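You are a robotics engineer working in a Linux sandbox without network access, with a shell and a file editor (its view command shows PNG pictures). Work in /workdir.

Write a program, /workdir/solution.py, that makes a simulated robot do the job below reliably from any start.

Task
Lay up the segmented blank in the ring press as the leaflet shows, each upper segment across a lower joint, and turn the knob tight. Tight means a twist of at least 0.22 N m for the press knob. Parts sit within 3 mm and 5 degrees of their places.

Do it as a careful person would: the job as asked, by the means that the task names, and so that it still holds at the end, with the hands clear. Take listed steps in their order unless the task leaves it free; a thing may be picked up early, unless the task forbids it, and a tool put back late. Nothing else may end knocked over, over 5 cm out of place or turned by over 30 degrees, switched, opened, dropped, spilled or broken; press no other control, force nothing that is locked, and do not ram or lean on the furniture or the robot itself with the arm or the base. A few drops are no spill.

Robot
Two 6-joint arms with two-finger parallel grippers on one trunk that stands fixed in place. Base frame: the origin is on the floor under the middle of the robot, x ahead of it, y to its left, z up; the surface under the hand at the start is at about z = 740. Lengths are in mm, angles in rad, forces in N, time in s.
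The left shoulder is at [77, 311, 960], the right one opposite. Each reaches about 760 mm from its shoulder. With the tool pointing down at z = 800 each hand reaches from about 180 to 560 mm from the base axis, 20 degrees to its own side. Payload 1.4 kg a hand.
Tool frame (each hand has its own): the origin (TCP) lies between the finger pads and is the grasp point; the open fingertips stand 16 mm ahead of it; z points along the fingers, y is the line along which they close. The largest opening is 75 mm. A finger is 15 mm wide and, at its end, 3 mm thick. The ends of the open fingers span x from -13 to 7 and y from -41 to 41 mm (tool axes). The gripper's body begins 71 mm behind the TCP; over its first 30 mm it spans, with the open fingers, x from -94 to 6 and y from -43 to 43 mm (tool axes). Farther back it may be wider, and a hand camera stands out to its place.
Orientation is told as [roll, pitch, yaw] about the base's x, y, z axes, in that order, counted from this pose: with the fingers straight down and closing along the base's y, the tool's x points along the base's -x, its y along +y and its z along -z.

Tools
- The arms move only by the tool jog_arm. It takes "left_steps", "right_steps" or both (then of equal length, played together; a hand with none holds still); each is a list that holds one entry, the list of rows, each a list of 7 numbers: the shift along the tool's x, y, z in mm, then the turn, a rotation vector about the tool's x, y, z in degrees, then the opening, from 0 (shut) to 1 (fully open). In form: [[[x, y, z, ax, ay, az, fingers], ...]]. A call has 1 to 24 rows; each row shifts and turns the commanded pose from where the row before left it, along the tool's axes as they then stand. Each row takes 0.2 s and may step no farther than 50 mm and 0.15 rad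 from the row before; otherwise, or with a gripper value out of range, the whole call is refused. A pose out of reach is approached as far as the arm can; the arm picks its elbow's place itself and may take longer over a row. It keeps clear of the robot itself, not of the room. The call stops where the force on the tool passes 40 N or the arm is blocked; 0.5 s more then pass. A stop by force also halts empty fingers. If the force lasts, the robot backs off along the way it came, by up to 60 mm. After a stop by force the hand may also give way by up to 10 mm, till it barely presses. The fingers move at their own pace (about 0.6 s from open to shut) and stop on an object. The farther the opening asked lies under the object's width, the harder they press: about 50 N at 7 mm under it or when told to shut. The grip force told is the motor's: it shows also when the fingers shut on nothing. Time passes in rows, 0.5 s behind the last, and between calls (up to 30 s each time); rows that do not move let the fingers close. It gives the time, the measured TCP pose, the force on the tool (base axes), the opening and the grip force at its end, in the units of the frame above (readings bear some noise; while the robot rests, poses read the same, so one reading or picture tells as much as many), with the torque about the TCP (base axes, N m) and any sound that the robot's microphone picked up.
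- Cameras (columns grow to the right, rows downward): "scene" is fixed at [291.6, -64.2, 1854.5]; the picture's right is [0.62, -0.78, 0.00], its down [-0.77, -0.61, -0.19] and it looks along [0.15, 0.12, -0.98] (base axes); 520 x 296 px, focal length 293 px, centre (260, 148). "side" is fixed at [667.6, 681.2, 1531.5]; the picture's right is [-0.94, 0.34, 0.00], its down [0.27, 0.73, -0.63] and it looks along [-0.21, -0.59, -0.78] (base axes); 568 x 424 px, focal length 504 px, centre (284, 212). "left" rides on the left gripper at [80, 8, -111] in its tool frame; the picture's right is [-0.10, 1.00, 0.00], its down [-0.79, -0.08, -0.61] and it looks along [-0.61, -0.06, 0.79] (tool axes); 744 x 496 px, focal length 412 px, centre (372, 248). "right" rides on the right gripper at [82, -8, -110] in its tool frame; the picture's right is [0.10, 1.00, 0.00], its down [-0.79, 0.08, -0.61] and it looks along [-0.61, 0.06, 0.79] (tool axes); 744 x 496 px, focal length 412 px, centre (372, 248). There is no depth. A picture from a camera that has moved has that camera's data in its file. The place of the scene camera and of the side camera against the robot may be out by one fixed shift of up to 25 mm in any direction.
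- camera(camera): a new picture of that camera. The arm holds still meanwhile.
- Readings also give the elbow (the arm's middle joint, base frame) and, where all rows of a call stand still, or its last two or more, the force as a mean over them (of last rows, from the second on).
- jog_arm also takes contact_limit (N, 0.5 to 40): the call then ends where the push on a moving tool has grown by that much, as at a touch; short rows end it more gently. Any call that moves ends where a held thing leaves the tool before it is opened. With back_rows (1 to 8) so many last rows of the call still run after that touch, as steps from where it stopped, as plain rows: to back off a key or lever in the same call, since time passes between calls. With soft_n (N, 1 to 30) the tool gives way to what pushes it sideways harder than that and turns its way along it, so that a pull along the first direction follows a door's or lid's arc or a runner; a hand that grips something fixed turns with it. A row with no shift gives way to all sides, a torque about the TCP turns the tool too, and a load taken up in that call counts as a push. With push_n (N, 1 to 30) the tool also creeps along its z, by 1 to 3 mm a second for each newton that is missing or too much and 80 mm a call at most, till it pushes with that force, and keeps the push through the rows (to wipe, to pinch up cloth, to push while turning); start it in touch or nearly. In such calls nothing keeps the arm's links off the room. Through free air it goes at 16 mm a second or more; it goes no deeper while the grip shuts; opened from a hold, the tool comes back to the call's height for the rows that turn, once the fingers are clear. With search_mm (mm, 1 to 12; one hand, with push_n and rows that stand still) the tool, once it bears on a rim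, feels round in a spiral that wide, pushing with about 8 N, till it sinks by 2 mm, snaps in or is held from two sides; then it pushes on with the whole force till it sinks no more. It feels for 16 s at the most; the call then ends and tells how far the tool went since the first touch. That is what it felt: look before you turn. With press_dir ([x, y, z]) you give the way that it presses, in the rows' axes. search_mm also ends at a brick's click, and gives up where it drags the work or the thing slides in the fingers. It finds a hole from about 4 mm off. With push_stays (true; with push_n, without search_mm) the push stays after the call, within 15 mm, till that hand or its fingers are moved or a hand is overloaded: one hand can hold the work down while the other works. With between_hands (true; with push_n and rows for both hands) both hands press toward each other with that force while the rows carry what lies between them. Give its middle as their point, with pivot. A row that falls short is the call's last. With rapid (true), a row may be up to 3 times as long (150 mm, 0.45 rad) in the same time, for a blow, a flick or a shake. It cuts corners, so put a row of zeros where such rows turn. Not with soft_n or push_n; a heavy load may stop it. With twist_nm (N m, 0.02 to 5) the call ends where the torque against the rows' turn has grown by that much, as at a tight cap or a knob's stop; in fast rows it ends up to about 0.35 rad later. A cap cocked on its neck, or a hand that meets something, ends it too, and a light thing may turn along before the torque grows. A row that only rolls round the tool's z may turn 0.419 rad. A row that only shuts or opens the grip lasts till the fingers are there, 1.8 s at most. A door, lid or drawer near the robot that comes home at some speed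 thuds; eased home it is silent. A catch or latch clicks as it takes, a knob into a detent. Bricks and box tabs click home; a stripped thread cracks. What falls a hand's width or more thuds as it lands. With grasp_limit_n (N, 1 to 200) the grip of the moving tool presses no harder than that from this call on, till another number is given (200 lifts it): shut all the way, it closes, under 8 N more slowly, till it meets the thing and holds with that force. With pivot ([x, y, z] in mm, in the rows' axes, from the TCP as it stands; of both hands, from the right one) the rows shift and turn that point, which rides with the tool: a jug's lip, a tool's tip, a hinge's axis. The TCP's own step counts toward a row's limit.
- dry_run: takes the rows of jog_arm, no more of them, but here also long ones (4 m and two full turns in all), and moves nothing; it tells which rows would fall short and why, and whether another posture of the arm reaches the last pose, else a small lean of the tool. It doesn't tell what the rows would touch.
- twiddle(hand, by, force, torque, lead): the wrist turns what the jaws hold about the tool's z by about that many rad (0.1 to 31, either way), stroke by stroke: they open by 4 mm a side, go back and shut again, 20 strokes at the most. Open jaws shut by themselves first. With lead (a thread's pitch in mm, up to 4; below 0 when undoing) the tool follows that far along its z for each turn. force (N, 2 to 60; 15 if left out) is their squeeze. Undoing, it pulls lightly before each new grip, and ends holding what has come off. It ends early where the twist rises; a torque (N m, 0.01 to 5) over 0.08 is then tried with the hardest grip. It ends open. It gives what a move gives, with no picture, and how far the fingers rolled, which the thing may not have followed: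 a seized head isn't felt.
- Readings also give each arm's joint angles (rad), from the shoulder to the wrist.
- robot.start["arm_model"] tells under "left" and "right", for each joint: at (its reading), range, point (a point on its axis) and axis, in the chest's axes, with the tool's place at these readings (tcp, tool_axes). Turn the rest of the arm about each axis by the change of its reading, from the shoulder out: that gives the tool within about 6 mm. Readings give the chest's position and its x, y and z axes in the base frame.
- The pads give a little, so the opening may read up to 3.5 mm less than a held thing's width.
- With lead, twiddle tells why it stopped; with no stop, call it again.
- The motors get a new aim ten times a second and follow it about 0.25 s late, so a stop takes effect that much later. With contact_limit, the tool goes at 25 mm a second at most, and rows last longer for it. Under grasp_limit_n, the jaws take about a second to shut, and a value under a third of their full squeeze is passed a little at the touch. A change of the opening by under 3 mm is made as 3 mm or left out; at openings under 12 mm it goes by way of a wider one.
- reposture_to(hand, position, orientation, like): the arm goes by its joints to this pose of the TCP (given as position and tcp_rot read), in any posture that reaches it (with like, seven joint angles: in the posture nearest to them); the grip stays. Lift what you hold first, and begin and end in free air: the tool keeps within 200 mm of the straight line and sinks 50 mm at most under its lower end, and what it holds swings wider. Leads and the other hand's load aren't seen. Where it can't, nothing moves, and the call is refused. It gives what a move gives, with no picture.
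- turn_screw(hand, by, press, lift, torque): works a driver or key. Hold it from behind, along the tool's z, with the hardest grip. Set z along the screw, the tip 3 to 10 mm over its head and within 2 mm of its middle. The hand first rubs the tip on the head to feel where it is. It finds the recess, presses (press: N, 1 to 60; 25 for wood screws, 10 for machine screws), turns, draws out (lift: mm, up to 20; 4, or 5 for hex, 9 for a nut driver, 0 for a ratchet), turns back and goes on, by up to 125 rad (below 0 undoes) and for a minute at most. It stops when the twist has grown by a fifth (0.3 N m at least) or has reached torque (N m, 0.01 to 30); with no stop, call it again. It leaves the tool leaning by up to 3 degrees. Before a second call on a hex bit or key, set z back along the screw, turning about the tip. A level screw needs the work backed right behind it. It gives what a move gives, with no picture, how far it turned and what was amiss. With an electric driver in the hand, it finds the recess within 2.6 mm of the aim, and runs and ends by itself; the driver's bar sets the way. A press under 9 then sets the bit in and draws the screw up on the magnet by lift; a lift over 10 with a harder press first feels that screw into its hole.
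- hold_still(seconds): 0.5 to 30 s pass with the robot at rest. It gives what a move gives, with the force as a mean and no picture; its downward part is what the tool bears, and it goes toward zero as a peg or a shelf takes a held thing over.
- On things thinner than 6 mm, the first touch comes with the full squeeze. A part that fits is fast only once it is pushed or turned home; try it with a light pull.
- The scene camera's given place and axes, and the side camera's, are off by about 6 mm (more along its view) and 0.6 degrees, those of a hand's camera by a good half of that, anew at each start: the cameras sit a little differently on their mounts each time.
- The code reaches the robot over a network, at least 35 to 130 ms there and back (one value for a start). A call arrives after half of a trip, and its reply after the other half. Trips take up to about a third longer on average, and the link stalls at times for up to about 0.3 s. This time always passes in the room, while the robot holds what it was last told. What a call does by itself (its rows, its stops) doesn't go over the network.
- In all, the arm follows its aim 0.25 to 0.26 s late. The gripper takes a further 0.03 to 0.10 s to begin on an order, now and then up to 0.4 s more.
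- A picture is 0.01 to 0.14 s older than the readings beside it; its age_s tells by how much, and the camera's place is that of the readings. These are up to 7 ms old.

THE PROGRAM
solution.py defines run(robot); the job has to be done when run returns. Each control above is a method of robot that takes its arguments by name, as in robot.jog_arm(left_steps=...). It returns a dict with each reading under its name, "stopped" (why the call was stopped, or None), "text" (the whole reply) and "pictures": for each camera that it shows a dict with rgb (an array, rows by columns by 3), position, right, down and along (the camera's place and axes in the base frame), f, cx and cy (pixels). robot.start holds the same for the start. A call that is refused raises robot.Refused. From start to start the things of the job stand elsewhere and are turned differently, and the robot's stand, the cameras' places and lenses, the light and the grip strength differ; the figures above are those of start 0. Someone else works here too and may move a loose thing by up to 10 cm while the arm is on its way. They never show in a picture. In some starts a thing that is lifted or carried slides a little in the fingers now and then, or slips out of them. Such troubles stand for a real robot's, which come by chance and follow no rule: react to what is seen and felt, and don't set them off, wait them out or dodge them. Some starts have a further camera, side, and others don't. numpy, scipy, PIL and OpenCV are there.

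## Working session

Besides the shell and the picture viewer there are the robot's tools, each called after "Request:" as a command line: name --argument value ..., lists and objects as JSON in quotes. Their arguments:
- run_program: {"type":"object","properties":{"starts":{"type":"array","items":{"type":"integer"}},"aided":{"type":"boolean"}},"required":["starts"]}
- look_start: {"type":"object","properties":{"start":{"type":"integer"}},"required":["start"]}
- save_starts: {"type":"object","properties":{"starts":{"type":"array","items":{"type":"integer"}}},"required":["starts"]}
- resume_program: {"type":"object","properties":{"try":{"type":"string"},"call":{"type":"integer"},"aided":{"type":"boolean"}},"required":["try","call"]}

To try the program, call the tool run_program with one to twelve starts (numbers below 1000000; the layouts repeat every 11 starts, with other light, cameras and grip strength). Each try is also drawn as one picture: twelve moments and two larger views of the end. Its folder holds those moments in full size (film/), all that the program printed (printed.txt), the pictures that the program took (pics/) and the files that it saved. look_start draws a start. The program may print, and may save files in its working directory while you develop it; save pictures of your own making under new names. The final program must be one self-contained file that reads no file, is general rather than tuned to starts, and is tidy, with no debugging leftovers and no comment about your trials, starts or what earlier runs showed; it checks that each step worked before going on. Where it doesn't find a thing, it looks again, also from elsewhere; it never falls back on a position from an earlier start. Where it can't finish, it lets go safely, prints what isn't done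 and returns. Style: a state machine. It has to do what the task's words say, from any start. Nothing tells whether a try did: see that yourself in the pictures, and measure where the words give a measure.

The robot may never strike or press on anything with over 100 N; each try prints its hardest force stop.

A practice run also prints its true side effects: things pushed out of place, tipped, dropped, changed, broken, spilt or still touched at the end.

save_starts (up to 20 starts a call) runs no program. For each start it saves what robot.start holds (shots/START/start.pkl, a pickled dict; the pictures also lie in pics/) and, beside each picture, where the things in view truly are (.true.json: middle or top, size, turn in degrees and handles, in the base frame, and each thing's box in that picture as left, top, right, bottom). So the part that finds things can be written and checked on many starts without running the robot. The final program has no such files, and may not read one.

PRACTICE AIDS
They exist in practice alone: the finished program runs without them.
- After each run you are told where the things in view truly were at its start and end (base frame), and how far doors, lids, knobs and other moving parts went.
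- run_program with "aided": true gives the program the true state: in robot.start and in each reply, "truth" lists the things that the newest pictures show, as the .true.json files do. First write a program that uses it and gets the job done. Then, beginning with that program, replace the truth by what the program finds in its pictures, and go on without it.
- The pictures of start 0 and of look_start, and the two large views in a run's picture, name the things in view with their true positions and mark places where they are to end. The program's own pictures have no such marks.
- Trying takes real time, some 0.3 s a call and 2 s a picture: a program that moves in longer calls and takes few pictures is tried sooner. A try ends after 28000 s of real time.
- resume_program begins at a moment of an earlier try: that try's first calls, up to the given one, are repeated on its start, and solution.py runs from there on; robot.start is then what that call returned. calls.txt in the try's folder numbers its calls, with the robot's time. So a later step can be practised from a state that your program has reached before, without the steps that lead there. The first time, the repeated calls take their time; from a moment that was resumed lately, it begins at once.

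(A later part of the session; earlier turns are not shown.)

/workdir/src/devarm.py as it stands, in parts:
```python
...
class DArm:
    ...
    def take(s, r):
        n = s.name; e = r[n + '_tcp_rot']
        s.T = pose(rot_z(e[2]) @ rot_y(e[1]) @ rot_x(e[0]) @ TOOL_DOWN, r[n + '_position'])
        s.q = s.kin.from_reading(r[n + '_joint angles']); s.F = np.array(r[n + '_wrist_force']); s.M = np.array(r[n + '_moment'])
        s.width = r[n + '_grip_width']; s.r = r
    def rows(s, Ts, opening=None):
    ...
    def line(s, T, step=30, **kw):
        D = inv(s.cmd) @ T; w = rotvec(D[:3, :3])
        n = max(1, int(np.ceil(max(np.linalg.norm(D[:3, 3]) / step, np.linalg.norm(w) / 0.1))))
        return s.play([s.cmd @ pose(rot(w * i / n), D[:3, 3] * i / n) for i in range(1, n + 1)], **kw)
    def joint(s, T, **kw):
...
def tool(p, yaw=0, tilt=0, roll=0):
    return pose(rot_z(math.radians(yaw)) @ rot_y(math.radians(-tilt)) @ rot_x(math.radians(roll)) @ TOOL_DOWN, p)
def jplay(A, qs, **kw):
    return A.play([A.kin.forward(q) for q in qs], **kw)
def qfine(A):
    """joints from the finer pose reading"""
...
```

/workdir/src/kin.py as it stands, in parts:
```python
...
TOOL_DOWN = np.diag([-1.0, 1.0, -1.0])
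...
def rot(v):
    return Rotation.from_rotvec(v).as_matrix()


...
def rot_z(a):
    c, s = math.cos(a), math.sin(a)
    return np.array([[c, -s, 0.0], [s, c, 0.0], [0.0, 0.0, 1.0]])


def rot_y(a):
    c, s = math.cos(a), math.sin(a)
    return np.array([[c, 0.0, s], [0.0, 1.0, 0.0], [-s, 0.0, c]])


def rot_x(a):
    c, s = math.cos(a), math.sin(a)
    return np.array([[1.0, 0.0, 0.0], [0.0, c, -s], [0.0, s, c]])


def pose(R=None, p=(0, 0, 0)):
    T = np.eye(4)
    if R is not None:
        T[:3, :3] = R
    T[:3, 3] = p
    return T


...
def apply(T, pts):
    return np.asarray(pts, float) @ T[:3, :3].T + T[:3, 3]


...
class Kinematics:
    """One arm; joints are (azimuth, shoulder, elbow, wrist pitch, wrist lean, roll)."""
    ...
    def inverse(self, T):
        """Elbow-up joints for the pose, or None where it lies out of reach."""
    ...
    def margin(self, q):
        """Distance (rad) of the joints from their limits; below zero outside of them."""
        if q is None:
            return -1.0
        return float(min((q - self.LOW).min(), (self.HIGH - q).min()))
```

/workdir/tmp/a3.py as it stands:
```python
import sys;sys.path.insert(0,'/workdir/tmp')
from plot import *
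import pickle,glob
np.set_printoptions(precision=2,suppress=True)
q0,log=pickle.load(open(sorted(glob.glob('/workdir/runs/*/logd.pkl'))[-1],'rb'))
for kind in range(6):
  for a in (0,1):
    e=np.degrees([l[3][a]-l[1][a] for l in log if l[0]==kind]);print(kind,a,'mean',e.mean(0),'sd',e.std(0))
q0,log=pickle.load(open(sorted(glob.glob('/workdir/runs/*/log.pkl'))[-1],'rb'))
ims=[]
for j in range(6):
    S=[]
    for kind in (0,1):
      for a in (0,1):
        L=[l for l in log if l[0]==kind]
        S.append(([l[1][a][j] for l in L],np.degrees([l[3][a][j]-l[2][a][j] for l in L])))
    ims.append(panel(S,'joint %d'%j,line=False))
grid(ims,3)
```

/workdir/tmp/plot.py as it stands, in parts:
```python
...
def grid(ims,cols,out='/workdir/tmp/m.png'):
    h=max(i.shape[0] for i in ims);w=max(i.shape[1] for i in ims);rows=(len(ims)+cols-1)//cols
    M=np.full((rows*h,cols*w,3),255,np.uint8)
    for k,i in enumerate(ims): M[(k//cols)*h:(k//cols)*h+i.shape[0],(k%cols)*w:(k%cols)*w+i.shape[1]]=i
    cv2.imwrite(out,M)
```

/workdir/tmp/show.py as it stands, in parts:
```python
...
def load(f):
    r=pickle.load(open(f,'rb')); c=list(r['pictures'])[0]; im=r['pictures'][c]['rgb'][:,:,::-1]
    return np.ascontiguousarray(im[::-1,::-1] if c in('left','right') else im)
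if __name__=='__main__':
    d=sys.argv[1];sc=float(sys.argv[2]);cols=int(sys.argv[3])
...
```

Request:
run_program --starts '[0]'

```text
start 0: the program ran to its end; ended at 353 s after 210 calls; force stops 0; side effects: none; picture: runs/006_start0/film.png
truly, at the start (base frame, mm): ring press middle [570.0, 0.0, 796.0], turned -90.0 degrees; walnut segment middle [418.0, -29.0, 760.0], turned -120.0 degrees; walnut segment middle [384.0, 94.0, 754.0], turned 68.0 degrees; walnut segment middle [387.0, 320.0, 755.0], turned -19.0 degrees; walnut segment middle [430.0, 248.0, 760.0], turned 124.0 degrees; walnut segment middle [525.0, -155.0, 760.0], turned -90.0 degrees; walnut segment middle [403.0, -148.0, 756.0], turned -67.0 degrees; walnut segment middle [361.0, -276.0, 751.0], turned -70.0 degrees; walnut segment middle [298.0, -349.0, 751.0], turned 155.0 degrees; maple segment middle [716.0, 44.0, 760.0], turned -98.0 degrees; maple segment middle [695.0, 149.0, 760.0], turned -34.0 degrees; maple segment middle [525.0, 395.0, 760.0], turned -92.0 degrees; maple segment middle [631.0, 367.0, 760.0], turned 140.0 degrees; padauk segment middle [569.0, 141.0, 760.0], turned -138.0 degrees; padauk segment middle [706.0, -80.0, 760.0], turned 172.0 degrees; padauk segment middle [525.0, -240.0, 760.0], turned -90.0 degrees
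truly, at the end (base frame, mm): ring press middle [570.0, 0.0, 796.0], turned -90.0 degrees; walnut segment middle [418.0, -29.0, 760.0], turned -120.0 degrees; walnut segment middle [384.0, 94.0, 754.0], turned 68.0 degrees; walnut segment middle [387.0, 320.0, 755.0], turned -19.0 degrees; walnut segment middle [430.0, 248.0, 760.0], turned 124.0 degrees; walnut segment middle [525.0, -155.0, 760.0], turned -90.0 degrees; walnut segment middle [403.0, -148.0, 756.0], turned -67.0 degrees; walnut segment middle [361.0, -276.0, 751.0], turned -70.0 degrees; walnut segment middle [298.0, -349.0, 751.0], turned 155.0 degrees; maple segment middle [716.0, 44.0, 760.0], turned -98.0 degrees; maple segment middle [695.0, 149.0, 760.0], turned -34.0 degrees; maple segment middle [525.0, 395.0, 760.0], turned -92.0 degrees; maple segment middle [631.0, 367.0, 760.0], turned 140.0 degrees; padauk segment middle [569.0, 141.0, 760.0], turned -138.0 degrees; padauk segment middle [706.0, -80.0, 760.0], turned 172.0 degrees; padauk segment middle [525.0, -240.0, 760.0], turned -90.0 degrees
real 437.5780165195465
```

```bash
cd /workdir; python3 tmp/a3.py
```

```text
0 0 mean [ 0.05  0.1   0.59 -0.28 -0.09  0.04] sd [0.07 0.37 0.87 0.46 0.18 0.09]
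0 1 mean [ 0.12 -0.01  1.12 -0.24  0.02 -0.04] sd [0.1  0.18 0.37 0.27 0.1  0.2 ]
1 0 mean [ 0.03 -0.12  0.44 -0.04  0.01  0.09] sd [0.15 0.42 0.46 0.2  0.17 0.1 ]
1 1 mean [ 0.11  0.05  0.78 -0.32  0.02  0.22] sd [0.1  0.2  0.4  0.32 0.27 0.31]
2 0 mean [ 0.05  0.23  0.14 -0.15 -0.04  0.01] sd [0.1  0.42 0.55 0.44 0.09 0.12]
2 1 mean [ 0.09  0.19  0.36 -0.22  0.02  0.06] sd [0.15 0.3  0.57 0.31 0.11 0.15]
3 0 mean [ 0.03  0.32  0.28 -0.04 -0.09  0.05] sd [0.1  0.37 0.59 0.42 0.1  0.1 ]
3 1 mean [ 0.09 -0.1   0.78 -0.25 -0.01  0.14] sd [0.11 0.32 0.72 0.4  0.13 0.24]
4 0 mean [-0.02 -0.03  0.71 -0.28  0.07  0.05] sd [0.07 0.38 0.65 0.32 0.1  0.1 ]
4 1 mean [ 0.12  0.12  0.46 -0.08 -0.    0.1 ] sd [0.12 0.19 0.37 0.26 0.21 0.21]
5 0 mean [ 0.06 -0.17  0.78 -0.37 -0.12 -0.05] sd [0.11 0.57 0.83 0.47 0.11 0.07]
5 1 mean [ 0.01 -0.14  0.64 -0.23  0.01  0.03] sd [0.12 0.23 0.49 0.32 0.09 0.13]
```

View /workdir/tmp/m.png

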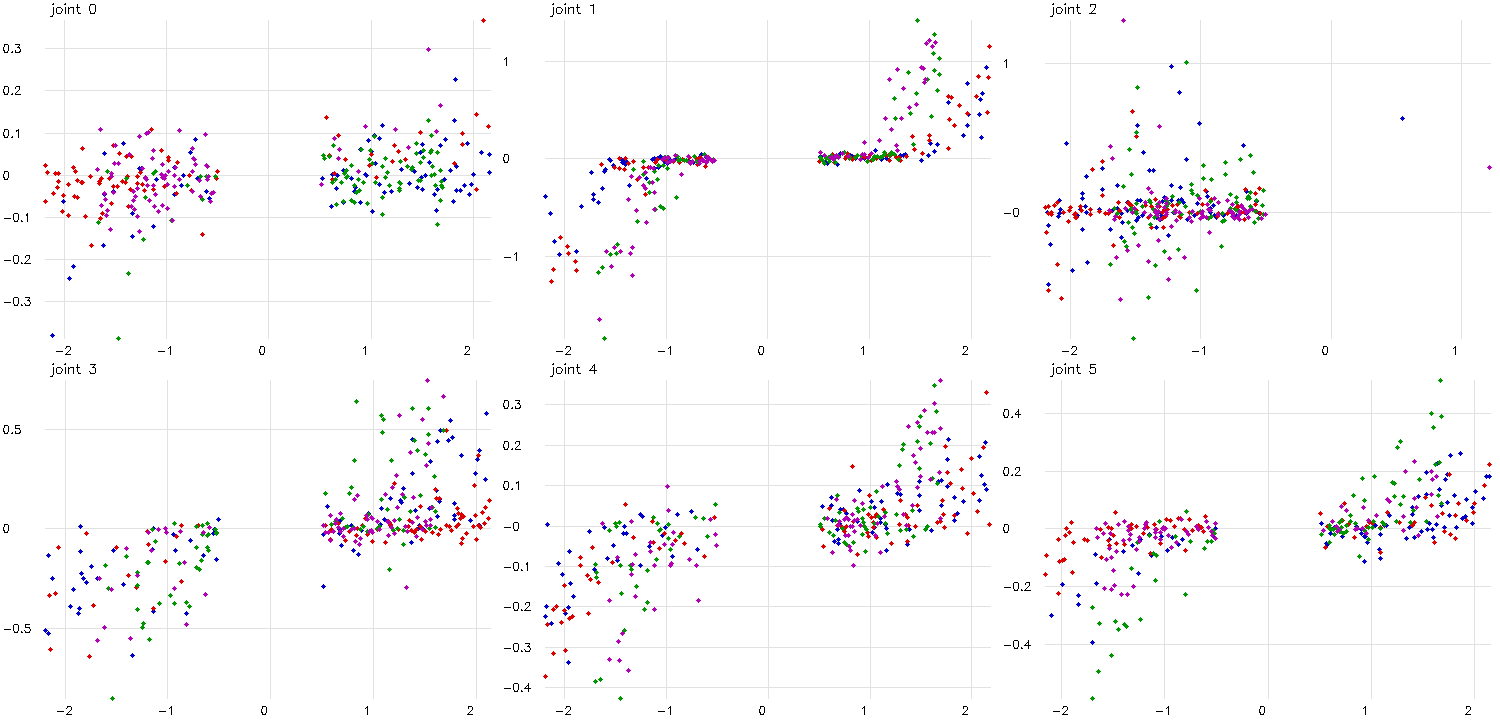

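```bash
cd /workdir; cat > tmp/e4.py <<'E'
PRESS = {291.6: (570, 0), 627: (573, 146), 120: (570, -50), 285: (567, 110)}
def run(robot):
    t0 = time.time()
    sx = robot.start['pictures']['scene']['position'][0]
    press = np.array([*PRESS[min(PRESS, key=lambda k: abs(k - sx))], 765.0])
    L, R = DArm(robot, 'left'), DArm(robot, 'right')
    rng = np.random.default_rng(int(sx)); log = []
    def pic(A, tag):
        r = robot.camera(camera=A.name)
        log.append(dict(hand=A.name, tag=tag, pic=r['pictures'][A.name], T=A.T, q=qfine(A), qc=A.kin.inverse(A.cmd), w=A.width, F=A.F))
    for A, s in ((L, 1), (R, -1)):
        A.joint(tool([300, 420 * s, 1020]), opening=0)
    for A, s in ((L, 1), (R, -1)):
        A.joint(tool([330, press[1] + 300 * s, 1040], 0, 0), opening=0); pic(A, 'survey')
        A.joint(tool([330, press[1] + 110 * s, 1040], 0, 0), opening=0); pic(A, 'survey')
        n = 0
        while n < 11:
            yaw = rng.uniform(-110, 110) if n % 2 else rng.uniform(-60, 60); tilt = rng.uniform(-15, 45); d = rng.uniform(60, 200)
            T = tool([0, 0, 0], yaw, tilt, rng.uniform(-12, 12))
            T[:3, 3] = press - T[:3, :3] @ (np.array([-0.35 + rng.uniform(-.15, .15), rng.uniform(-.4, .4), 1]) * (d + 110) + [80, 0, -110])
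            q = A.kin.inverse(T)
            cam = apply(T, [80, 0, -110]); body = apply(T, [-94, 0, -71])
            if A.kin.margin(q) < 0.15 or T[2, 3] < 895 or cam[2] < 900 or body[2] < 920 or max(T[0, 3], body[0], cam[0]) > 720: continue
            A.joint(T); pic(A, 'view'); n += 1
        if s == 1:
            A.joint(tool([500, press[1] + 50, 900], -25, 15)); pic(A, 'base')
            q0 = A.kin.inverse(A.cmd)
            for amp in (1, -1):
                jplay(A, [q0 + amp * np.radians([1.0, 0, 0, 0, 1.5, 1.5])]); pic(A, 'lash')
            for amp in (1, -1):
                jplay(A, [q0 + amp * np.radians([0, -2.6, 1.8, 1.8, 0, 0])] * 2); pic(A, 'lash')
        A.joint(tool([300, 420 * s, 1020]))
        if sx > 290 and sx < 293:
            for o in (0, 0.33, 0.66, 1):
                A.joint(tool([400, 420 * s, 1100], 0, 60), opening=o); A.line(A.cmd); pic(A, 'finger')
            A.joint(tool([300, 420 * s, 1020]))
    pickle.dump(log, open('cal.pkl', 'wb'))
    print('real', t0 % 10000, time.time() - t0)
E
cat src/kin.py src/devarm.py tmp/e4.py > solution.py
```

```text
(no output)
```

Request:
run_program --starts '[0,2,5]'

```text
start 0: the program crashed; ended at 4 s after 2 calls; force stops 0; side effects: none; picture: runs/007_start0/film.png
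truly, at the start (base frame, mm): ring press middle [570.0, 0.0, 796.0], turned -90.0 degrees; walnut segment middle [418.0, -29.0, 760.0], turned -120.0 degrees; walnut segment middle [384.0, 94.0, 754.0], turned 68.0 degrees; walnut segment middle [387.0, 320.0, 755.0], turned -19.0 degrees; walnut segment middle [430.0, 248.0, 760.0], turned 124.0 degrees; walnut segment middle [525.0, -155.0, 760.0], turned -90.0 degrees; walnut segment middle [403.0, -148.0, 756.0], turned -67.0 degrees; walnut segment middle [361.0, -276.0, 751.0], turned -70.0 degrees; walnut segment middle [298.0, -349.0, 751.0], turned 155.0 degrees; maple segment middle [716.0, 44.0, 760.0], turned -98.0 degrees; maple segment middle [695.0, 149.0, 760.0], turned -34.0 degrees; maple segment middle [525.0, 395.0, 760.0], turned -92.0 degrees; maple segment middle [631.0, 367.0, 760.0], turned 140.0 degrees; padauk segment middle [569.0, 141.0, 760.0], turned -138.0 degrees; padauk segment middle [706.0, -80.0, 760.0], turned 172.0 degrees; padauk segment middle [525.0, -240.0, 760.0], turned -90.0 degrees
truly, at the end (base frame, mm): ring press middle [570.0, 0.0, 796.0], turned -90.0 degrees; walnut segment middle [418.0, -29.0, 760.0], turned -120.0 degrees; walnut segment middle [384.0, 94.0, 754.0], turned 68.0 degrees; walnut segment middle [387.0, 320.0, 755.0], turned -19.0 degrees; walnut segment middle [430.0, 248.0, 760.0], turned 124.0 degrees; walnut segment middle [525.0, -155.0, 760.0], turned -90.0 degrees; walnut segment middle [403.0, -148.0, 756.0], turned -67.0 degrees; walnut segment middle [361.0, -276.0, 751.0], turned -70.0 degrees; walnut segment middle [298.0, -349.0, 751.0], turned 155.0 degrees; maple segment middle [716.0, 44.0, 760.0], turned -98.0 degrees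; maple segment middle [695.0, 149.0, 760.0], turned -34.0 degrees; maple segment middle [525.0, 395.0, 760.0], turned -92.0 degrees; maple segment middle [631.0, 367.0, 760.0], turned 140.0 degrees; padauk segment middle [569.0, 141.0, 760.0], turned -138.0 degrees; padauk segment middle [706.0, -80.0, 760.0], turned 172.0 degrees; padauk segment middle [525.0, -240.0, 760.0], turned -90.0 degrees
Traceback (most recent call last):
  File "solution.py", line 188, in run
    A.joint(tool([330, press[1] + 300 * s, 1040], 0, 0), opening=0); pic(A, 'survey')
    ~~~~~~~^^^^^^^^^^^^^^^^^^^^^^^^^^^^^^^^^^^^^^^^^^^^^^^^^^^^^^^^
  File "solution.py", line 145, in joint
    assert s.kin.margin(q1) > 0, q1
           ^^^^^^^^^^^^^^^^^^^^
AssertionError: [0.   0.19 1.38 1.57 0.   0.  ]

start 2: the program crashed; ended at 5 s after 2 calls; force stops 0; side effects: none; picture: runs/007_start2/film.png
truly, at the start (base frame, mm): ring press middle [573.0, 146.0, 796.0], turned -90.0 degrees; walnut segment middle [366.0, 194.0, 751.0], turned 132.0 degrees; walnut segment middle [439.0, 91.0, 760.0], turned -58.0 degrees; walnut segment middle [418.0, 531.0, 760.0], turned -115.0 degrees; walnut segment middle [321.0, 398.0, 751.0], turned 90.0 degrees; walnut segment middle [495.0, 20.0, 760.0], turned -157.0 degrees; walnut segment middle [308.0, 68.0, 751.0], turned 148.0 degrees; walnut segment middle [461.0, -153.0, 760.0], turned 56.0 degrees; walnut segment middle [445.0, -301.0, 751.0], turned 171.0 degrees; maple segment middle [703.0, 241.0, 760.0], turned 140.0 degrees; maple segment middle [615.0, 291.0, 760.0], turned -116.0 degrees; maple segment middle [589.0, 551.0, 759.0], turned 93.0 degrees; maple segment middle [533.0, 323.0, 760.0], turned 82.0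 degrees; padauk segment middle [707.0, 53.0, 760.0], turned -1.0 degrees; padauk segment middle [593.0, -27.0, 760.0], turned 141.0 degrees; padauk segment middle [528.0, -94.0, 760.0], turned -90.0 degrees
truly, at the end (base frame, mm): ring press middle [573.0, 146.0, 796.0], turned -90.0 degrees; walnut segment middle [366.0, 194.0, 751.0], turned 132.0 degrees; walnut segment middle [439.0, 91.0, 760.0], turned -58.0 degrees; walnut segment middle [418.0, 531.0, 760.0], turned -115.0 degrees; walnut segment middle [321.0, 398.0, 751.0], turned 90.0 degrees; walnut segment middle [495.0, 20.0, 760.0], turned -157.0 degrees; walnut segment middle [308.0, 68.0, 751.0], turned 148.0 degrees; walnut segment middle [461.0, -153.0, 760.0], turned 56.0 degrees; walnut segment middle [445.0, -301.0, 751.0], turned 171.0 degrees; maple segment middle [703.0, 241.0, 760.0], turned 140.0 degrees; maple segment middle [615.0, 291.0, 760.0], turned -116.0 degrees; maple segment middle [589.0, 551.0, 759.0], turned 93.0 degrees; maple segment middle [533.0, 323.0, 760.0], turned 82.0 degrees; padauk segment middle [707.0, 53.0, 760.0], turned -1.0 degrees; padauk segment middle [593.0, -27.0, 760.0], turned 141.0 degrees; padauk segment middle [528.0, -94.0, 760.0], turned -90.0 degrees
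Traceback (most recent call last):
  File "solution.py", line 188, in run
    A.joint(tool([330, press[1] + 300 * s, 1040], 0, 0), opening=0); pic(A, 'survey')
    ~~~~~~~^^^^^^^^^^^^^^^^^^^^^^^^^^^^^^^^^^^^^^^^^^^^^^^^^^^^^^^^
  File "solution.py", line 145, in joint
    assert s.kin.margin(q1) > 0, q1
           ^^^^^^^^^^^^^^^^^^^^
AssertionError: [0.44 0.32 1.21 1.61 0.   0.44]

start 5: the program crashed; ended at 4 s after 2 calls; force stops 0; side effects: none; picture: runs/007_start5/film.png
truly, at the start (base frame, mm): ring press middle [570.0, -50.0, 796.0], turned -90.0 degrees; walnut segment middle [510.0, 86.0, 760.0], turned -76.0 degrees; walnut segment middle [300.0, -7.0, 751.0], turned 5.0 degrees; walnut segment middle [482.0, 358.0, 758.0], turned -122.0 degrees; walnut segment middle [312.0, 232.0, 751.0], turned -9.0 degrees; walnut segment middle [360.0, -97.0, 751.0], turned -65.0 degrees; walnut segment middle [284.0, -115.0, 751.0], turned -78.0 degrees; walnut segment middle [445.0, -434.0, 760.0], turned 11.0 degrees; walnut segment middle [302.0, -426.0, 751.0], turned 102.0 degrees; maple segment middle [660.0, -195.0, 760.0], turned -157.0 degrees; maple segment middle [627.0, 168.0, 760.0], turned 9.0 degrees; maple segment middle [536.0, 207.0, 760.0], turned -122.0 degrees; maple segment middle [544.0, 285.0, 760.0], turned -151.0 degrees; padauk segment middle [693.0, 24.0, 760.0], turned -100.0 degrees; padauk segment middle [707.0, -121.0, 760.0], turned -180.0 degrees; padauk segment middle [531.0, -301.0, 760.0], turned 21.0 degrees
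truly, at the end (base frame, mm): ring press middle [570.0, -50.0, 796.0], turned -90.0 degrees; walnut segment middle [510.0, 86.0, 760.0], turned -76.0 degrees; walnut segment middle [300.0, -7.0, 751.0], turned 5.0 degrees; walnut segment middle [482.0, 358.0, 758.0], turned -122.0 degrees; walnut segment middle [312.0, 232.0, 751.0], turned -9.0 degrees; walnut segment middle [360.0, -97.0, 751.0], turned -65.0 degrees; walnut segment middle [284.0, -115.0, 751.0], turned -78.0 degrees; walnut segment middle [445.0, -434.0, 760.0], turned 11.0 degrees; walnut segment middle [302.0, -426.0, 751.0], turned 102.0 degrees; maple segment middle [660.0, -195.0, 760.0], turned -157.0 degrees; maple segment middle [627.0, 168.0, 760.0], turned 9.0 degrees; maple segment middle [536.0, 207.0, 760.0], turned -122.0 degrees; maple segment middle [544.0, 285.0, 760.0], turned -151.0 degrees; padauk segment middle [693.0, 24.0, 760.0], turned -100.0 degrees; padauk segment middle [707.0, -121.0, 760.0], turned -180.0 degrees; padauk segment middle [531.0, -301.0, 760.0], turned 21.0 degrees
Traceback (most recent call last):
  File "solution.py", line 188, in run
    A.joint(tool([330, press[1] + 300 * s, 1040], 0, 0), opening=0); pic(A, 'survey')
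    ~~~~~~~^^^^^^^^^^^^^^^^^^^^^^^^^^^^^^^^^^^^^^^^^^^^^^^^^^^^^^^^
  File "solution.py", line 145, in joint
    assert s.kin.margin(q1) > 0, q1
           ^^^^^^^^^^^^^^^^^^^^
AssertionError: [-0.16  0.2   1.36  1.58  0.   -0.16]
```

```bash
cd /workdir; cat > tmp/mock.py <<'E'
import sys,pickle,runpy,os,numpy as np,math
sys.path.insert(0,'/workdir/src')
from kin import *
class Mock:
    class Refused(Exception): pass
    def __init__(s,n):
        s.start=pickle.load(open(f'/workdir/shots/{n}/start.pkl','rb'));s.t=0;s.calls=0;s.pics=0
        s.K={'left':Kinematics([60,300,960],1),'right':Kinematics([60,-300,960],-1)};s.T={};s.w={}
        for h in s.K:
            e=s.start[h+'_tcp_rot'];s.T[h]=pose(rot_z(e[2])@rot_y(e[1])@rot_x(e[0])@TOOL_DOWN,s.start[h+'_position']);s.w[h]=75
    def reply(s):
        r=dict(stopped=None,text='',time=s.t,pictures={});s.calls+=1
        for h,k in s.K.items():
            q=k.inverse(s.T[h]);e=Rotation.from_matrix(s.T[h][:3,:3]@TOOL_DOWN).as_euler('xyz')
            r.update({h+'_position':list(s.T[h][:3,3]),h+'_tcp_rot':list(e),h+'_wrist_force':[0,0,0],h+'_moment':[0,0,0],h+'_grip_width':s.w[h],h+'_finger_force':0,
              h+'_joint angles':[-k.side*q[0],q[1],0,q[2],q[3],k.side*q[4]+math.pi/2,-k.side*q[5]]})
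        return r
    def jog_arm(s,left_steps=None,right_steps=None,rapid=False,**kw):
        for h,st in (('left',left_steps),('right',right_steps)):
            if st is None: continue
            assert 1<=len(st[0])<=24;n=len(st[0]);f=3 if rapid else 1
            for row in st[0]:
                assert np.linalg.norm(row[:3])<=50*f and np.radians(np.linalg.norm(row[3:6]))<=.15*f and 0<=row[6]<=1,row
                s.T[h]=s.T[h]@pose(rot(np.radians(row[3:6])),row[:3]);s.w[h]=row[6]*75
                q=s.K[h].inverse(s.T[h])
                if s.K[h].margin(q)<0: print('MOCK: out of range',h,s.T[h][:3,3],q)
        s.t+=.2*n+.6
        return s.reply()
    def hold_still(s,seconds): s.t+=seconds;return s.reply()
    def camera(s,camera):
        s.pics+=1;return dict(stopped=None,text='',pictures={camera:s.start['pictures'][camera]})
if __name__=='__main__':
    os.makedirs('/tmp/mock',exist_ok=True);os.chdir('/tmp/mock')
    for n in sys.argv[1:]:
        m=Mock(int(n));runpy.run_path('/workdir/solution.py')['run'](m);print('mock',n,'t',m.t,'calls',m.calls,'pics',m.pics)
E
sed -i 's/1040\], 0, 0)/1040], 0, 6)/g; s/tool(\[300, 420 \* s, 1020\])/tool([300, 420 * s, 1000], 0, 8)/g' tmp/e4.py; cat src/kin.py src/devarm.py tmp/e4.py > solution.py; python3 tmp/mock.py 0 2 5 2>&1 | tail -12
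```

```text
Traceback (most recent call last):
  File "/workdir/tmp/mock.py", line 35, in <module>
    m=Mock(int(n));runpy.run_path('/workdir/solution.py')['run'](m);print('mock',n,'t',m.t,'calls',m.calls,'pics',m.pics)
                   ~~~~~~~~~~~~~~~~~~~~~~~~~~~~~~~~~~~~~~~~~~~~~^^^
  File "/workdir/solution.py", line 189, in run
    A.joint(tool([330, press[1] + 110 * s, 1040], 0, 6), opening=0); pic(A, 'survey')
    ~~~~~~~^^^^^^^^^^^^^^^^^^^^^^^^^^^^^^^^^^^^^^^^^^^^^^^^^^^^^^^^
  File "/workdir/solution.py", line 145, in joint
    assert s.kin.margin(q1) > 0, q1
           ^^^^^^^^^^^^^^^^^^^^
AssertionError: [-0.57  0.32  1.19  1.54  0.06 -0.57]
```

```bash
cd /workdir; sed -i 's/110 \* s, 1040\], 0, 6)/110 * s, 1020], -10 * s, 10)/; s/300 \* s, 1040\], 0, 6)/300 * s, 1020], 0, 8)/' tmp/e4.py; cat src/kin.py src/devarm.py tmp/e4.py > solution.py; python3 tmp/mock.py 0 2 5 2>&1 | tail -12
```

```text
mock 0 t 86.8 calls 53 pics 39
Traceback (most recent call last):
  File "/workdir/tmp/mock.py", line 35, in <module>
    m=Mock(int(n));runpy.run_path('/workdir/solution.py')['run'](m);print('mock',n,'t',m.t,'calls',m.calls,'pics',m.pics)
                   ~~~~~~~~~~~~~~~~~~~~~~~~~~~~~~~~~~~~~~~~~~~~~^^^
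  File "/workdir/solution.py", line 189, in run
    A.joint(tool([330, press[1] + 110 * s, 1020], -10 * s, 10), opening=0); pic(A, 'survey')
    ~~~~~~~^^^^^^^^^^^^^^^^^^^^^^^^^^^^^^^^^^^^^^^^^^^^^^^^^^^^^^^^^^^^^^^
  File "/workdir/solution.py", line 145, in joint
    assert s.kin.margin(q1) > 0, q1
           ^^^^^^^^^^^^^^^^^^^^
AssertionError: [ 0.87  0.82  0.48  1.71 -0.11  0.69]
```

```bash
cd /workdir; sed -i 's/tool(\[330, press\[1\] + 110 \* s, 1020\], -10 \* s, 10)/tool([330, press[1] * 0.3 + 110 * s, 1020], -15 * s + press[1] * 0.1, 10)/; s/press\[1\] + 300 \* s, 1020/press[1] * 0.6 + 300 * s, 1020/' tmp/e4.py; cat src/kin.py src/devarm.py tmp/e4.py > solution.py; python3 tmp/mock.py 0 2 5 2>&1 | tail -12
```

```text
mock 2 t 65.4 calls 35 pics 31
Traceback (most recent call last):
  File "/workdir/tmp/mock.py", line 35, in <module>
    m=Mock(int(n));runpy.run_path('/workdir/solution.py')['run'](m);print('mock',n,'t',m.t,'calls',m.calls,'pics',m.pics)
                   ~~~~~~~~~~~~~~~~~~~~~~~~~~~~~~~~~~~~~~~~~~~~~^^^
  File "/workdir/solution.py", line 200, in run
    A.joint(tool([500, press[1] + 50, 900], -25, 15)); pic(A, 'base')
    ~~~~~~~^^^^^^^^^^^^^^^^^^^^^^^^^^^^^^^^^^^^^^^^^^
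  File "/workdir/solution.py", line 145, in joint
    assert s.kin.margin(q1) > 0, q1
           ^^^^^^^^^^^^^^^^^^^^
AssertionError: None
```

```bash
cd /workdir; sed -i 's/tool(\[500, press\[1\] + 50, 900\], -25, 15)/tool([500, press[1] + 70, 900], -25, 20)/' tmp/e4.py; cat src/kin.py src/devarm.py tmp/e4.py > solution.py; python3 tmp/mock.py 0 2 5 2>&1 | tail -12
```

```text
real 2389.0252759456635 0.13314151763916016
mock 0 t 86.39999999999999 calls 53 pics 39
real 2389.164167881012 0.11839771270751953
mock 2 t 65.4 calls 35 pics 31
real 2389.288937330246 0.12019658088684082
mock 5 t 66.60000000000001 calls 35 pics 31
```

Request:
run_program --starts '[0,2,5]'

```text
start 0: the program ran to its end; ended at 97 s after 92 calls; force stops 0; side effects: none; picture: runs/008_start0/film.png
truly, at the start (base frame, mm): ring press middle [570.0, 0.0, 796.0], turned -90.0 degrees; walnut segment middle [418.0, -29.0, 760.0], turned -120.0 degrees; walnut segment middle [384.0, 94.0, 754.0], turned 68.0 degrees; walnut segment middle [387.0, 320.0, 755.0], turned -19.0 degrees; walnut segment middle [430.0, 248.0, 760.0], turned 124.0 degrees; walnut segment middle [525.0, -155.0, 760.0], turned -90.0 degrees; walnut segment middle [403.0, -148.0, 756.0], turned -67.0 degrees; walnut segment middle [361.0, -276.0, 751.0], turned -70.0 degrees; walnut segment middle [298.0, -349.0, 751.0], turned 155.0 degrees; maple segment middle [716.0, 44.0, 760.0], turned -98.0 degrees; maple segment middle [695.0, 149.0, 760.0], turned -34.0 degrees; maple segment middle [525.0, 395.0, 760.0], turned -92.0 degrees; maple segment middle [631.0, 367.0, 760.0], turned 140.0 degrees; padauk segment middle [569.0, 141.0, 760.0], turned -138.0 degrees; padauk segment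 middle [706.0, -80.0, 760.0], turned 172.0 degrees; padauk segment middle [525.0, -240.0, 760.0], turned -90.0 degrees
truly, at the end (base frame, mm): ring press middle [570.0, 0.0, 796.0], turned -90.0 degrees; walnut segment middle [418.0, -29.0, 760.0], turned -120.0 degrees; walnut segment middle [384.0, 94.0, 754.0], turned 68.0 degrees; walnut segment middle [387.0, 320.0, 755.0], turned -19.0 degrees; walnut segment middle [430.0, 248.0, 760.0], turned 124.0 degrees; walnut segment middle [525.0, -155.0, 760.0], turned -90.0 degrees; walnut segment middle [403.0, -148.0, 756.0], turned -67.0 degrees; walnut segment middle [361.0, -276.0, 751.0], turned -70.0 degrees; walnut segment middle [298.0, -349.0, 751.0], turned 155.0 degrees; maple segment middle [716.0, 44.0, 760.0], turned -98.0 degrees; maple segment middle [695.0, 149.0, 760.0], turned -34.0 degrees; maple segment middle [525.0, 395.0, 760.0], turned -92.0 degrees; maple segment middle [631.0, 367.0, 760.0], turned 140.0 degrees; padauk segment middle [569.0, 141.0, 760.0], turned -138.0 degrees; padauk segment middle [706.0, -80.0, 760.0], turned 172.0 degrees; padauk segment middle [525.0, -240.0, 760.0], turned -90.0 degrees
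real 2428.5252861976624 127.45246601104736

start 2: the program ran to its end; ended at 73 s after 66 calls; force stops 0; side effects: none; picture: runs/008_start2/film.png
truly, at the start (base frame, mm): ring press middle [573.0, 146.0, 796.0], turned -90.0 degrees; walnut segment middle [366.0, 194.0, 751.0], turned 132.0 degrees; walnut segment middle [439.0, 91.0, 760.0], turned -58.0 degrees; walnut segment middle [418.0, 531.0, 760.0], turned -115.0 degrees; walnut segment middle [321.0, 398.0, 751.0], turned 90.0 degrees; walnut segment middle [495.0, 20.0, 760.0], turned -157.0 degrees; walnut segment middle [308.0, 68.0, 751.0], turned 148.0 degrees; walnut segment middle [461.0, -153.0, 760.0], turned 56.0 degrees; walnut segment middle [445.0, -301.0, 751.0], turned 171.0 degrees; maple segment middle [703.0, 241.0, 760.0], turned 140.0 degrees; maple segment middle [615.0, 291.0, 760.0], turned -116.0 degrees; maple segment middle [589.0, 551.0, 759.0], turned 93.0 degrees; maple segment middle [533.0, 323.0, 760.0], turned 82.0 degrees; padauk segment middle [707.0, 53.0, 760.0], turned -1.0 degrees; padauk segment middle [593.0, -27.0, 760.0], turned 141.0 degrees; padauk segment middle [528.0, -94.0, 760.0], turned -90.0 degrees
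truly, at the end (base frame, mm): ring press middle [573.0, 146.0, 796.0], turned -90.0 degrees; walnut segment middle [366.0, 194.0, 751.0], turned 132.0 degrees; walnut segment middle [439.0, 91.0, 760.0], turned -58.0 degrees; walnut segment middle [418.0, 531.0, 760.0], turned -115.0 degrees; walnut segment middle [321.0, 398.0, 751.0], turned 90.0 degrees; walnut segment middle [495.0, 20.0, 760.0], turned -157.0 degrees; walnut segment middle [308.0, 68.0, 751.0], turned 148.0 degrees; walnut segment middle [461.0, -153.0, 760.0], turned 56.0 degrees; walnut segment middle [445.0, -301.0, 751.0], turned 171.0 degrees; maple segment middle [703.0, 241.0, 760.0], turned 140.0 degrees; maple segment middle [615.0, 291.0, 760.0], turned -116.0 degrees; maple segment middle [589.0, 551.0, 759.0], turned 93.0 degrees; maple segment middle [533.0, 323.0, 760.0], turned 82.0 degrees; padauk segment middle [707.0, 53.0, 760.0], turned -1.0 degrees; padauk segment middle [593.0, -27.0, 760.0], turned 141.0 degrees; padauk segment middle [528.0, -94.0, 760.0], turned -90.0 degrees
real 2426.6291360855103 97.14892554283142

start 5: the program ran to its end; ended at 68 s after 66 calls; force stops 0; side effects: none; picture: runs/008_start5/film.png
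truly, at the start (base frame, mm): ring press middle [570.0, -50.0, 796.0], turned -90.0 degrees; walnut segment middle [510.0, 86.0, 760.0], turned -76.0 degrees; walnut segment middle [300.0, -7.0, 751.0], turned 5.0 degrees; walnut segment middle [482.0, 358.0, 758.0], turned -122.0 degrees; walnut segment middle [312.0, 232.0, 751.0], turned -9.0 degrees; walnut segment middle [360.0, -97.0, 751.0], turned -65.0 degrees; walnut segment middle [284.0, -115.0, 751.0], turned -78.0 degrees; walnut segment middle [445.0, -434.0, 760.0], turned 11.0 degrees; walnut segment middle [302.0, -426.0, 751.0], turned 102.0 degrees; maple segment middle [660.0, -195.0, 760.0], turned -157.0 degrees; maple segment middle [627.0, 168.0, 760.0], turned 9.0 degrees; maple segment middle [536.0, 207.0, 760.0], turned -122.0 degrees; maple segment middle [544.0, 285.0, 760.0], turned -151.0 degrees; padauk segment middle [693.0, 24.0, 760.0], turned -100.0 degrees; padauk segment middle [707.0, -121.0, 760.0], turned -180.0 degrees; padauk segment middle [531.0, -301.0, 760.0], turned 21.0 degrees
truly, at the end (base frame, mm): ring press middle [570.0, -50.0, 796.0], turned -90.0 degrees; walnut segment middle [510.0, 86.0, 760.0], turned -76.0 degrees; walnut segment middle [300.0, -7.0, 751.0], turned 5.0 degrees; walnut segment middle [482.0, 358.0, 758.0], turned -122.0 degrees; walnut segment middle [312.0, 232.0, 751.0], turned -9.0 degrees; walnut segment middle [360.0, -97.0, 751.0], turned -65.0 degrees; walnut segment middle [284.0, -115.0, 751.0], turned -78.0 degrees; walnut segment middle [445.0, -434.0, 760.0], turned 11.0 degrees; walnut segment middle [302.0, -426.0, 751.0], turned 102.0 degrees; maple segment middle [660.0, -195.0, 760.0], turned -157.0 degrees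; maple segment middle [627.0, 168.0, 760.0], turned 9.0 degrees; maple segment middle [536.0, 207.0, 760.0], turned -122.0 degrees; maple segment middle [544.0, 285.0, 760.0], turned -151.0 degrees; padauk segment middle [693.0, 24.0, 760.0], turned -100.0 degrees; padauk segment middle [707.0, -121.0, 760.0], turned -180.0 degrees; padauk segment middle [531.0, -301.0, 760.0], turned 21.0 degrees
real 2424.7129361629486 97.75244116783142
```

```bash
cd /workdir
python3 - <<'E'
import sys;sys.path.insert(0,'/workdir/tmp')
from plot import *
import pickle
ims=[]
for s,k in ((0,[0,1]),(5,[0,1])):
    log=pickle.load(open(f'/workdir/runs/008_start{s}/cal.pkl','rb'))
    S=[l for l in log if l['tag']=='survey']
    ims+=[S[i+(2 if s else 0)]['pic']['rgb'][::-1,::-1,::-1] for i in k]
grid(ims,2)
log=pickle.load(open(f'/workdir/runs/008_start0/cal.pkl','rb'))
S=[l for l in log if l['tag']=='finger']
print([l['w'] for l in S])
g=lambda im:(255*(im/255.)**0.6).astype(np.uint8)
grid([g(S[i]['pic']['rgb'][:,:,::-1]) for i in (1,3,5,7)],2,'/workdir/tmp/m2.png')
E
```

```text
[0.0, 25.1, 49.0, 75.0, 0.0, 25.1, 49.0, 75.0]
```

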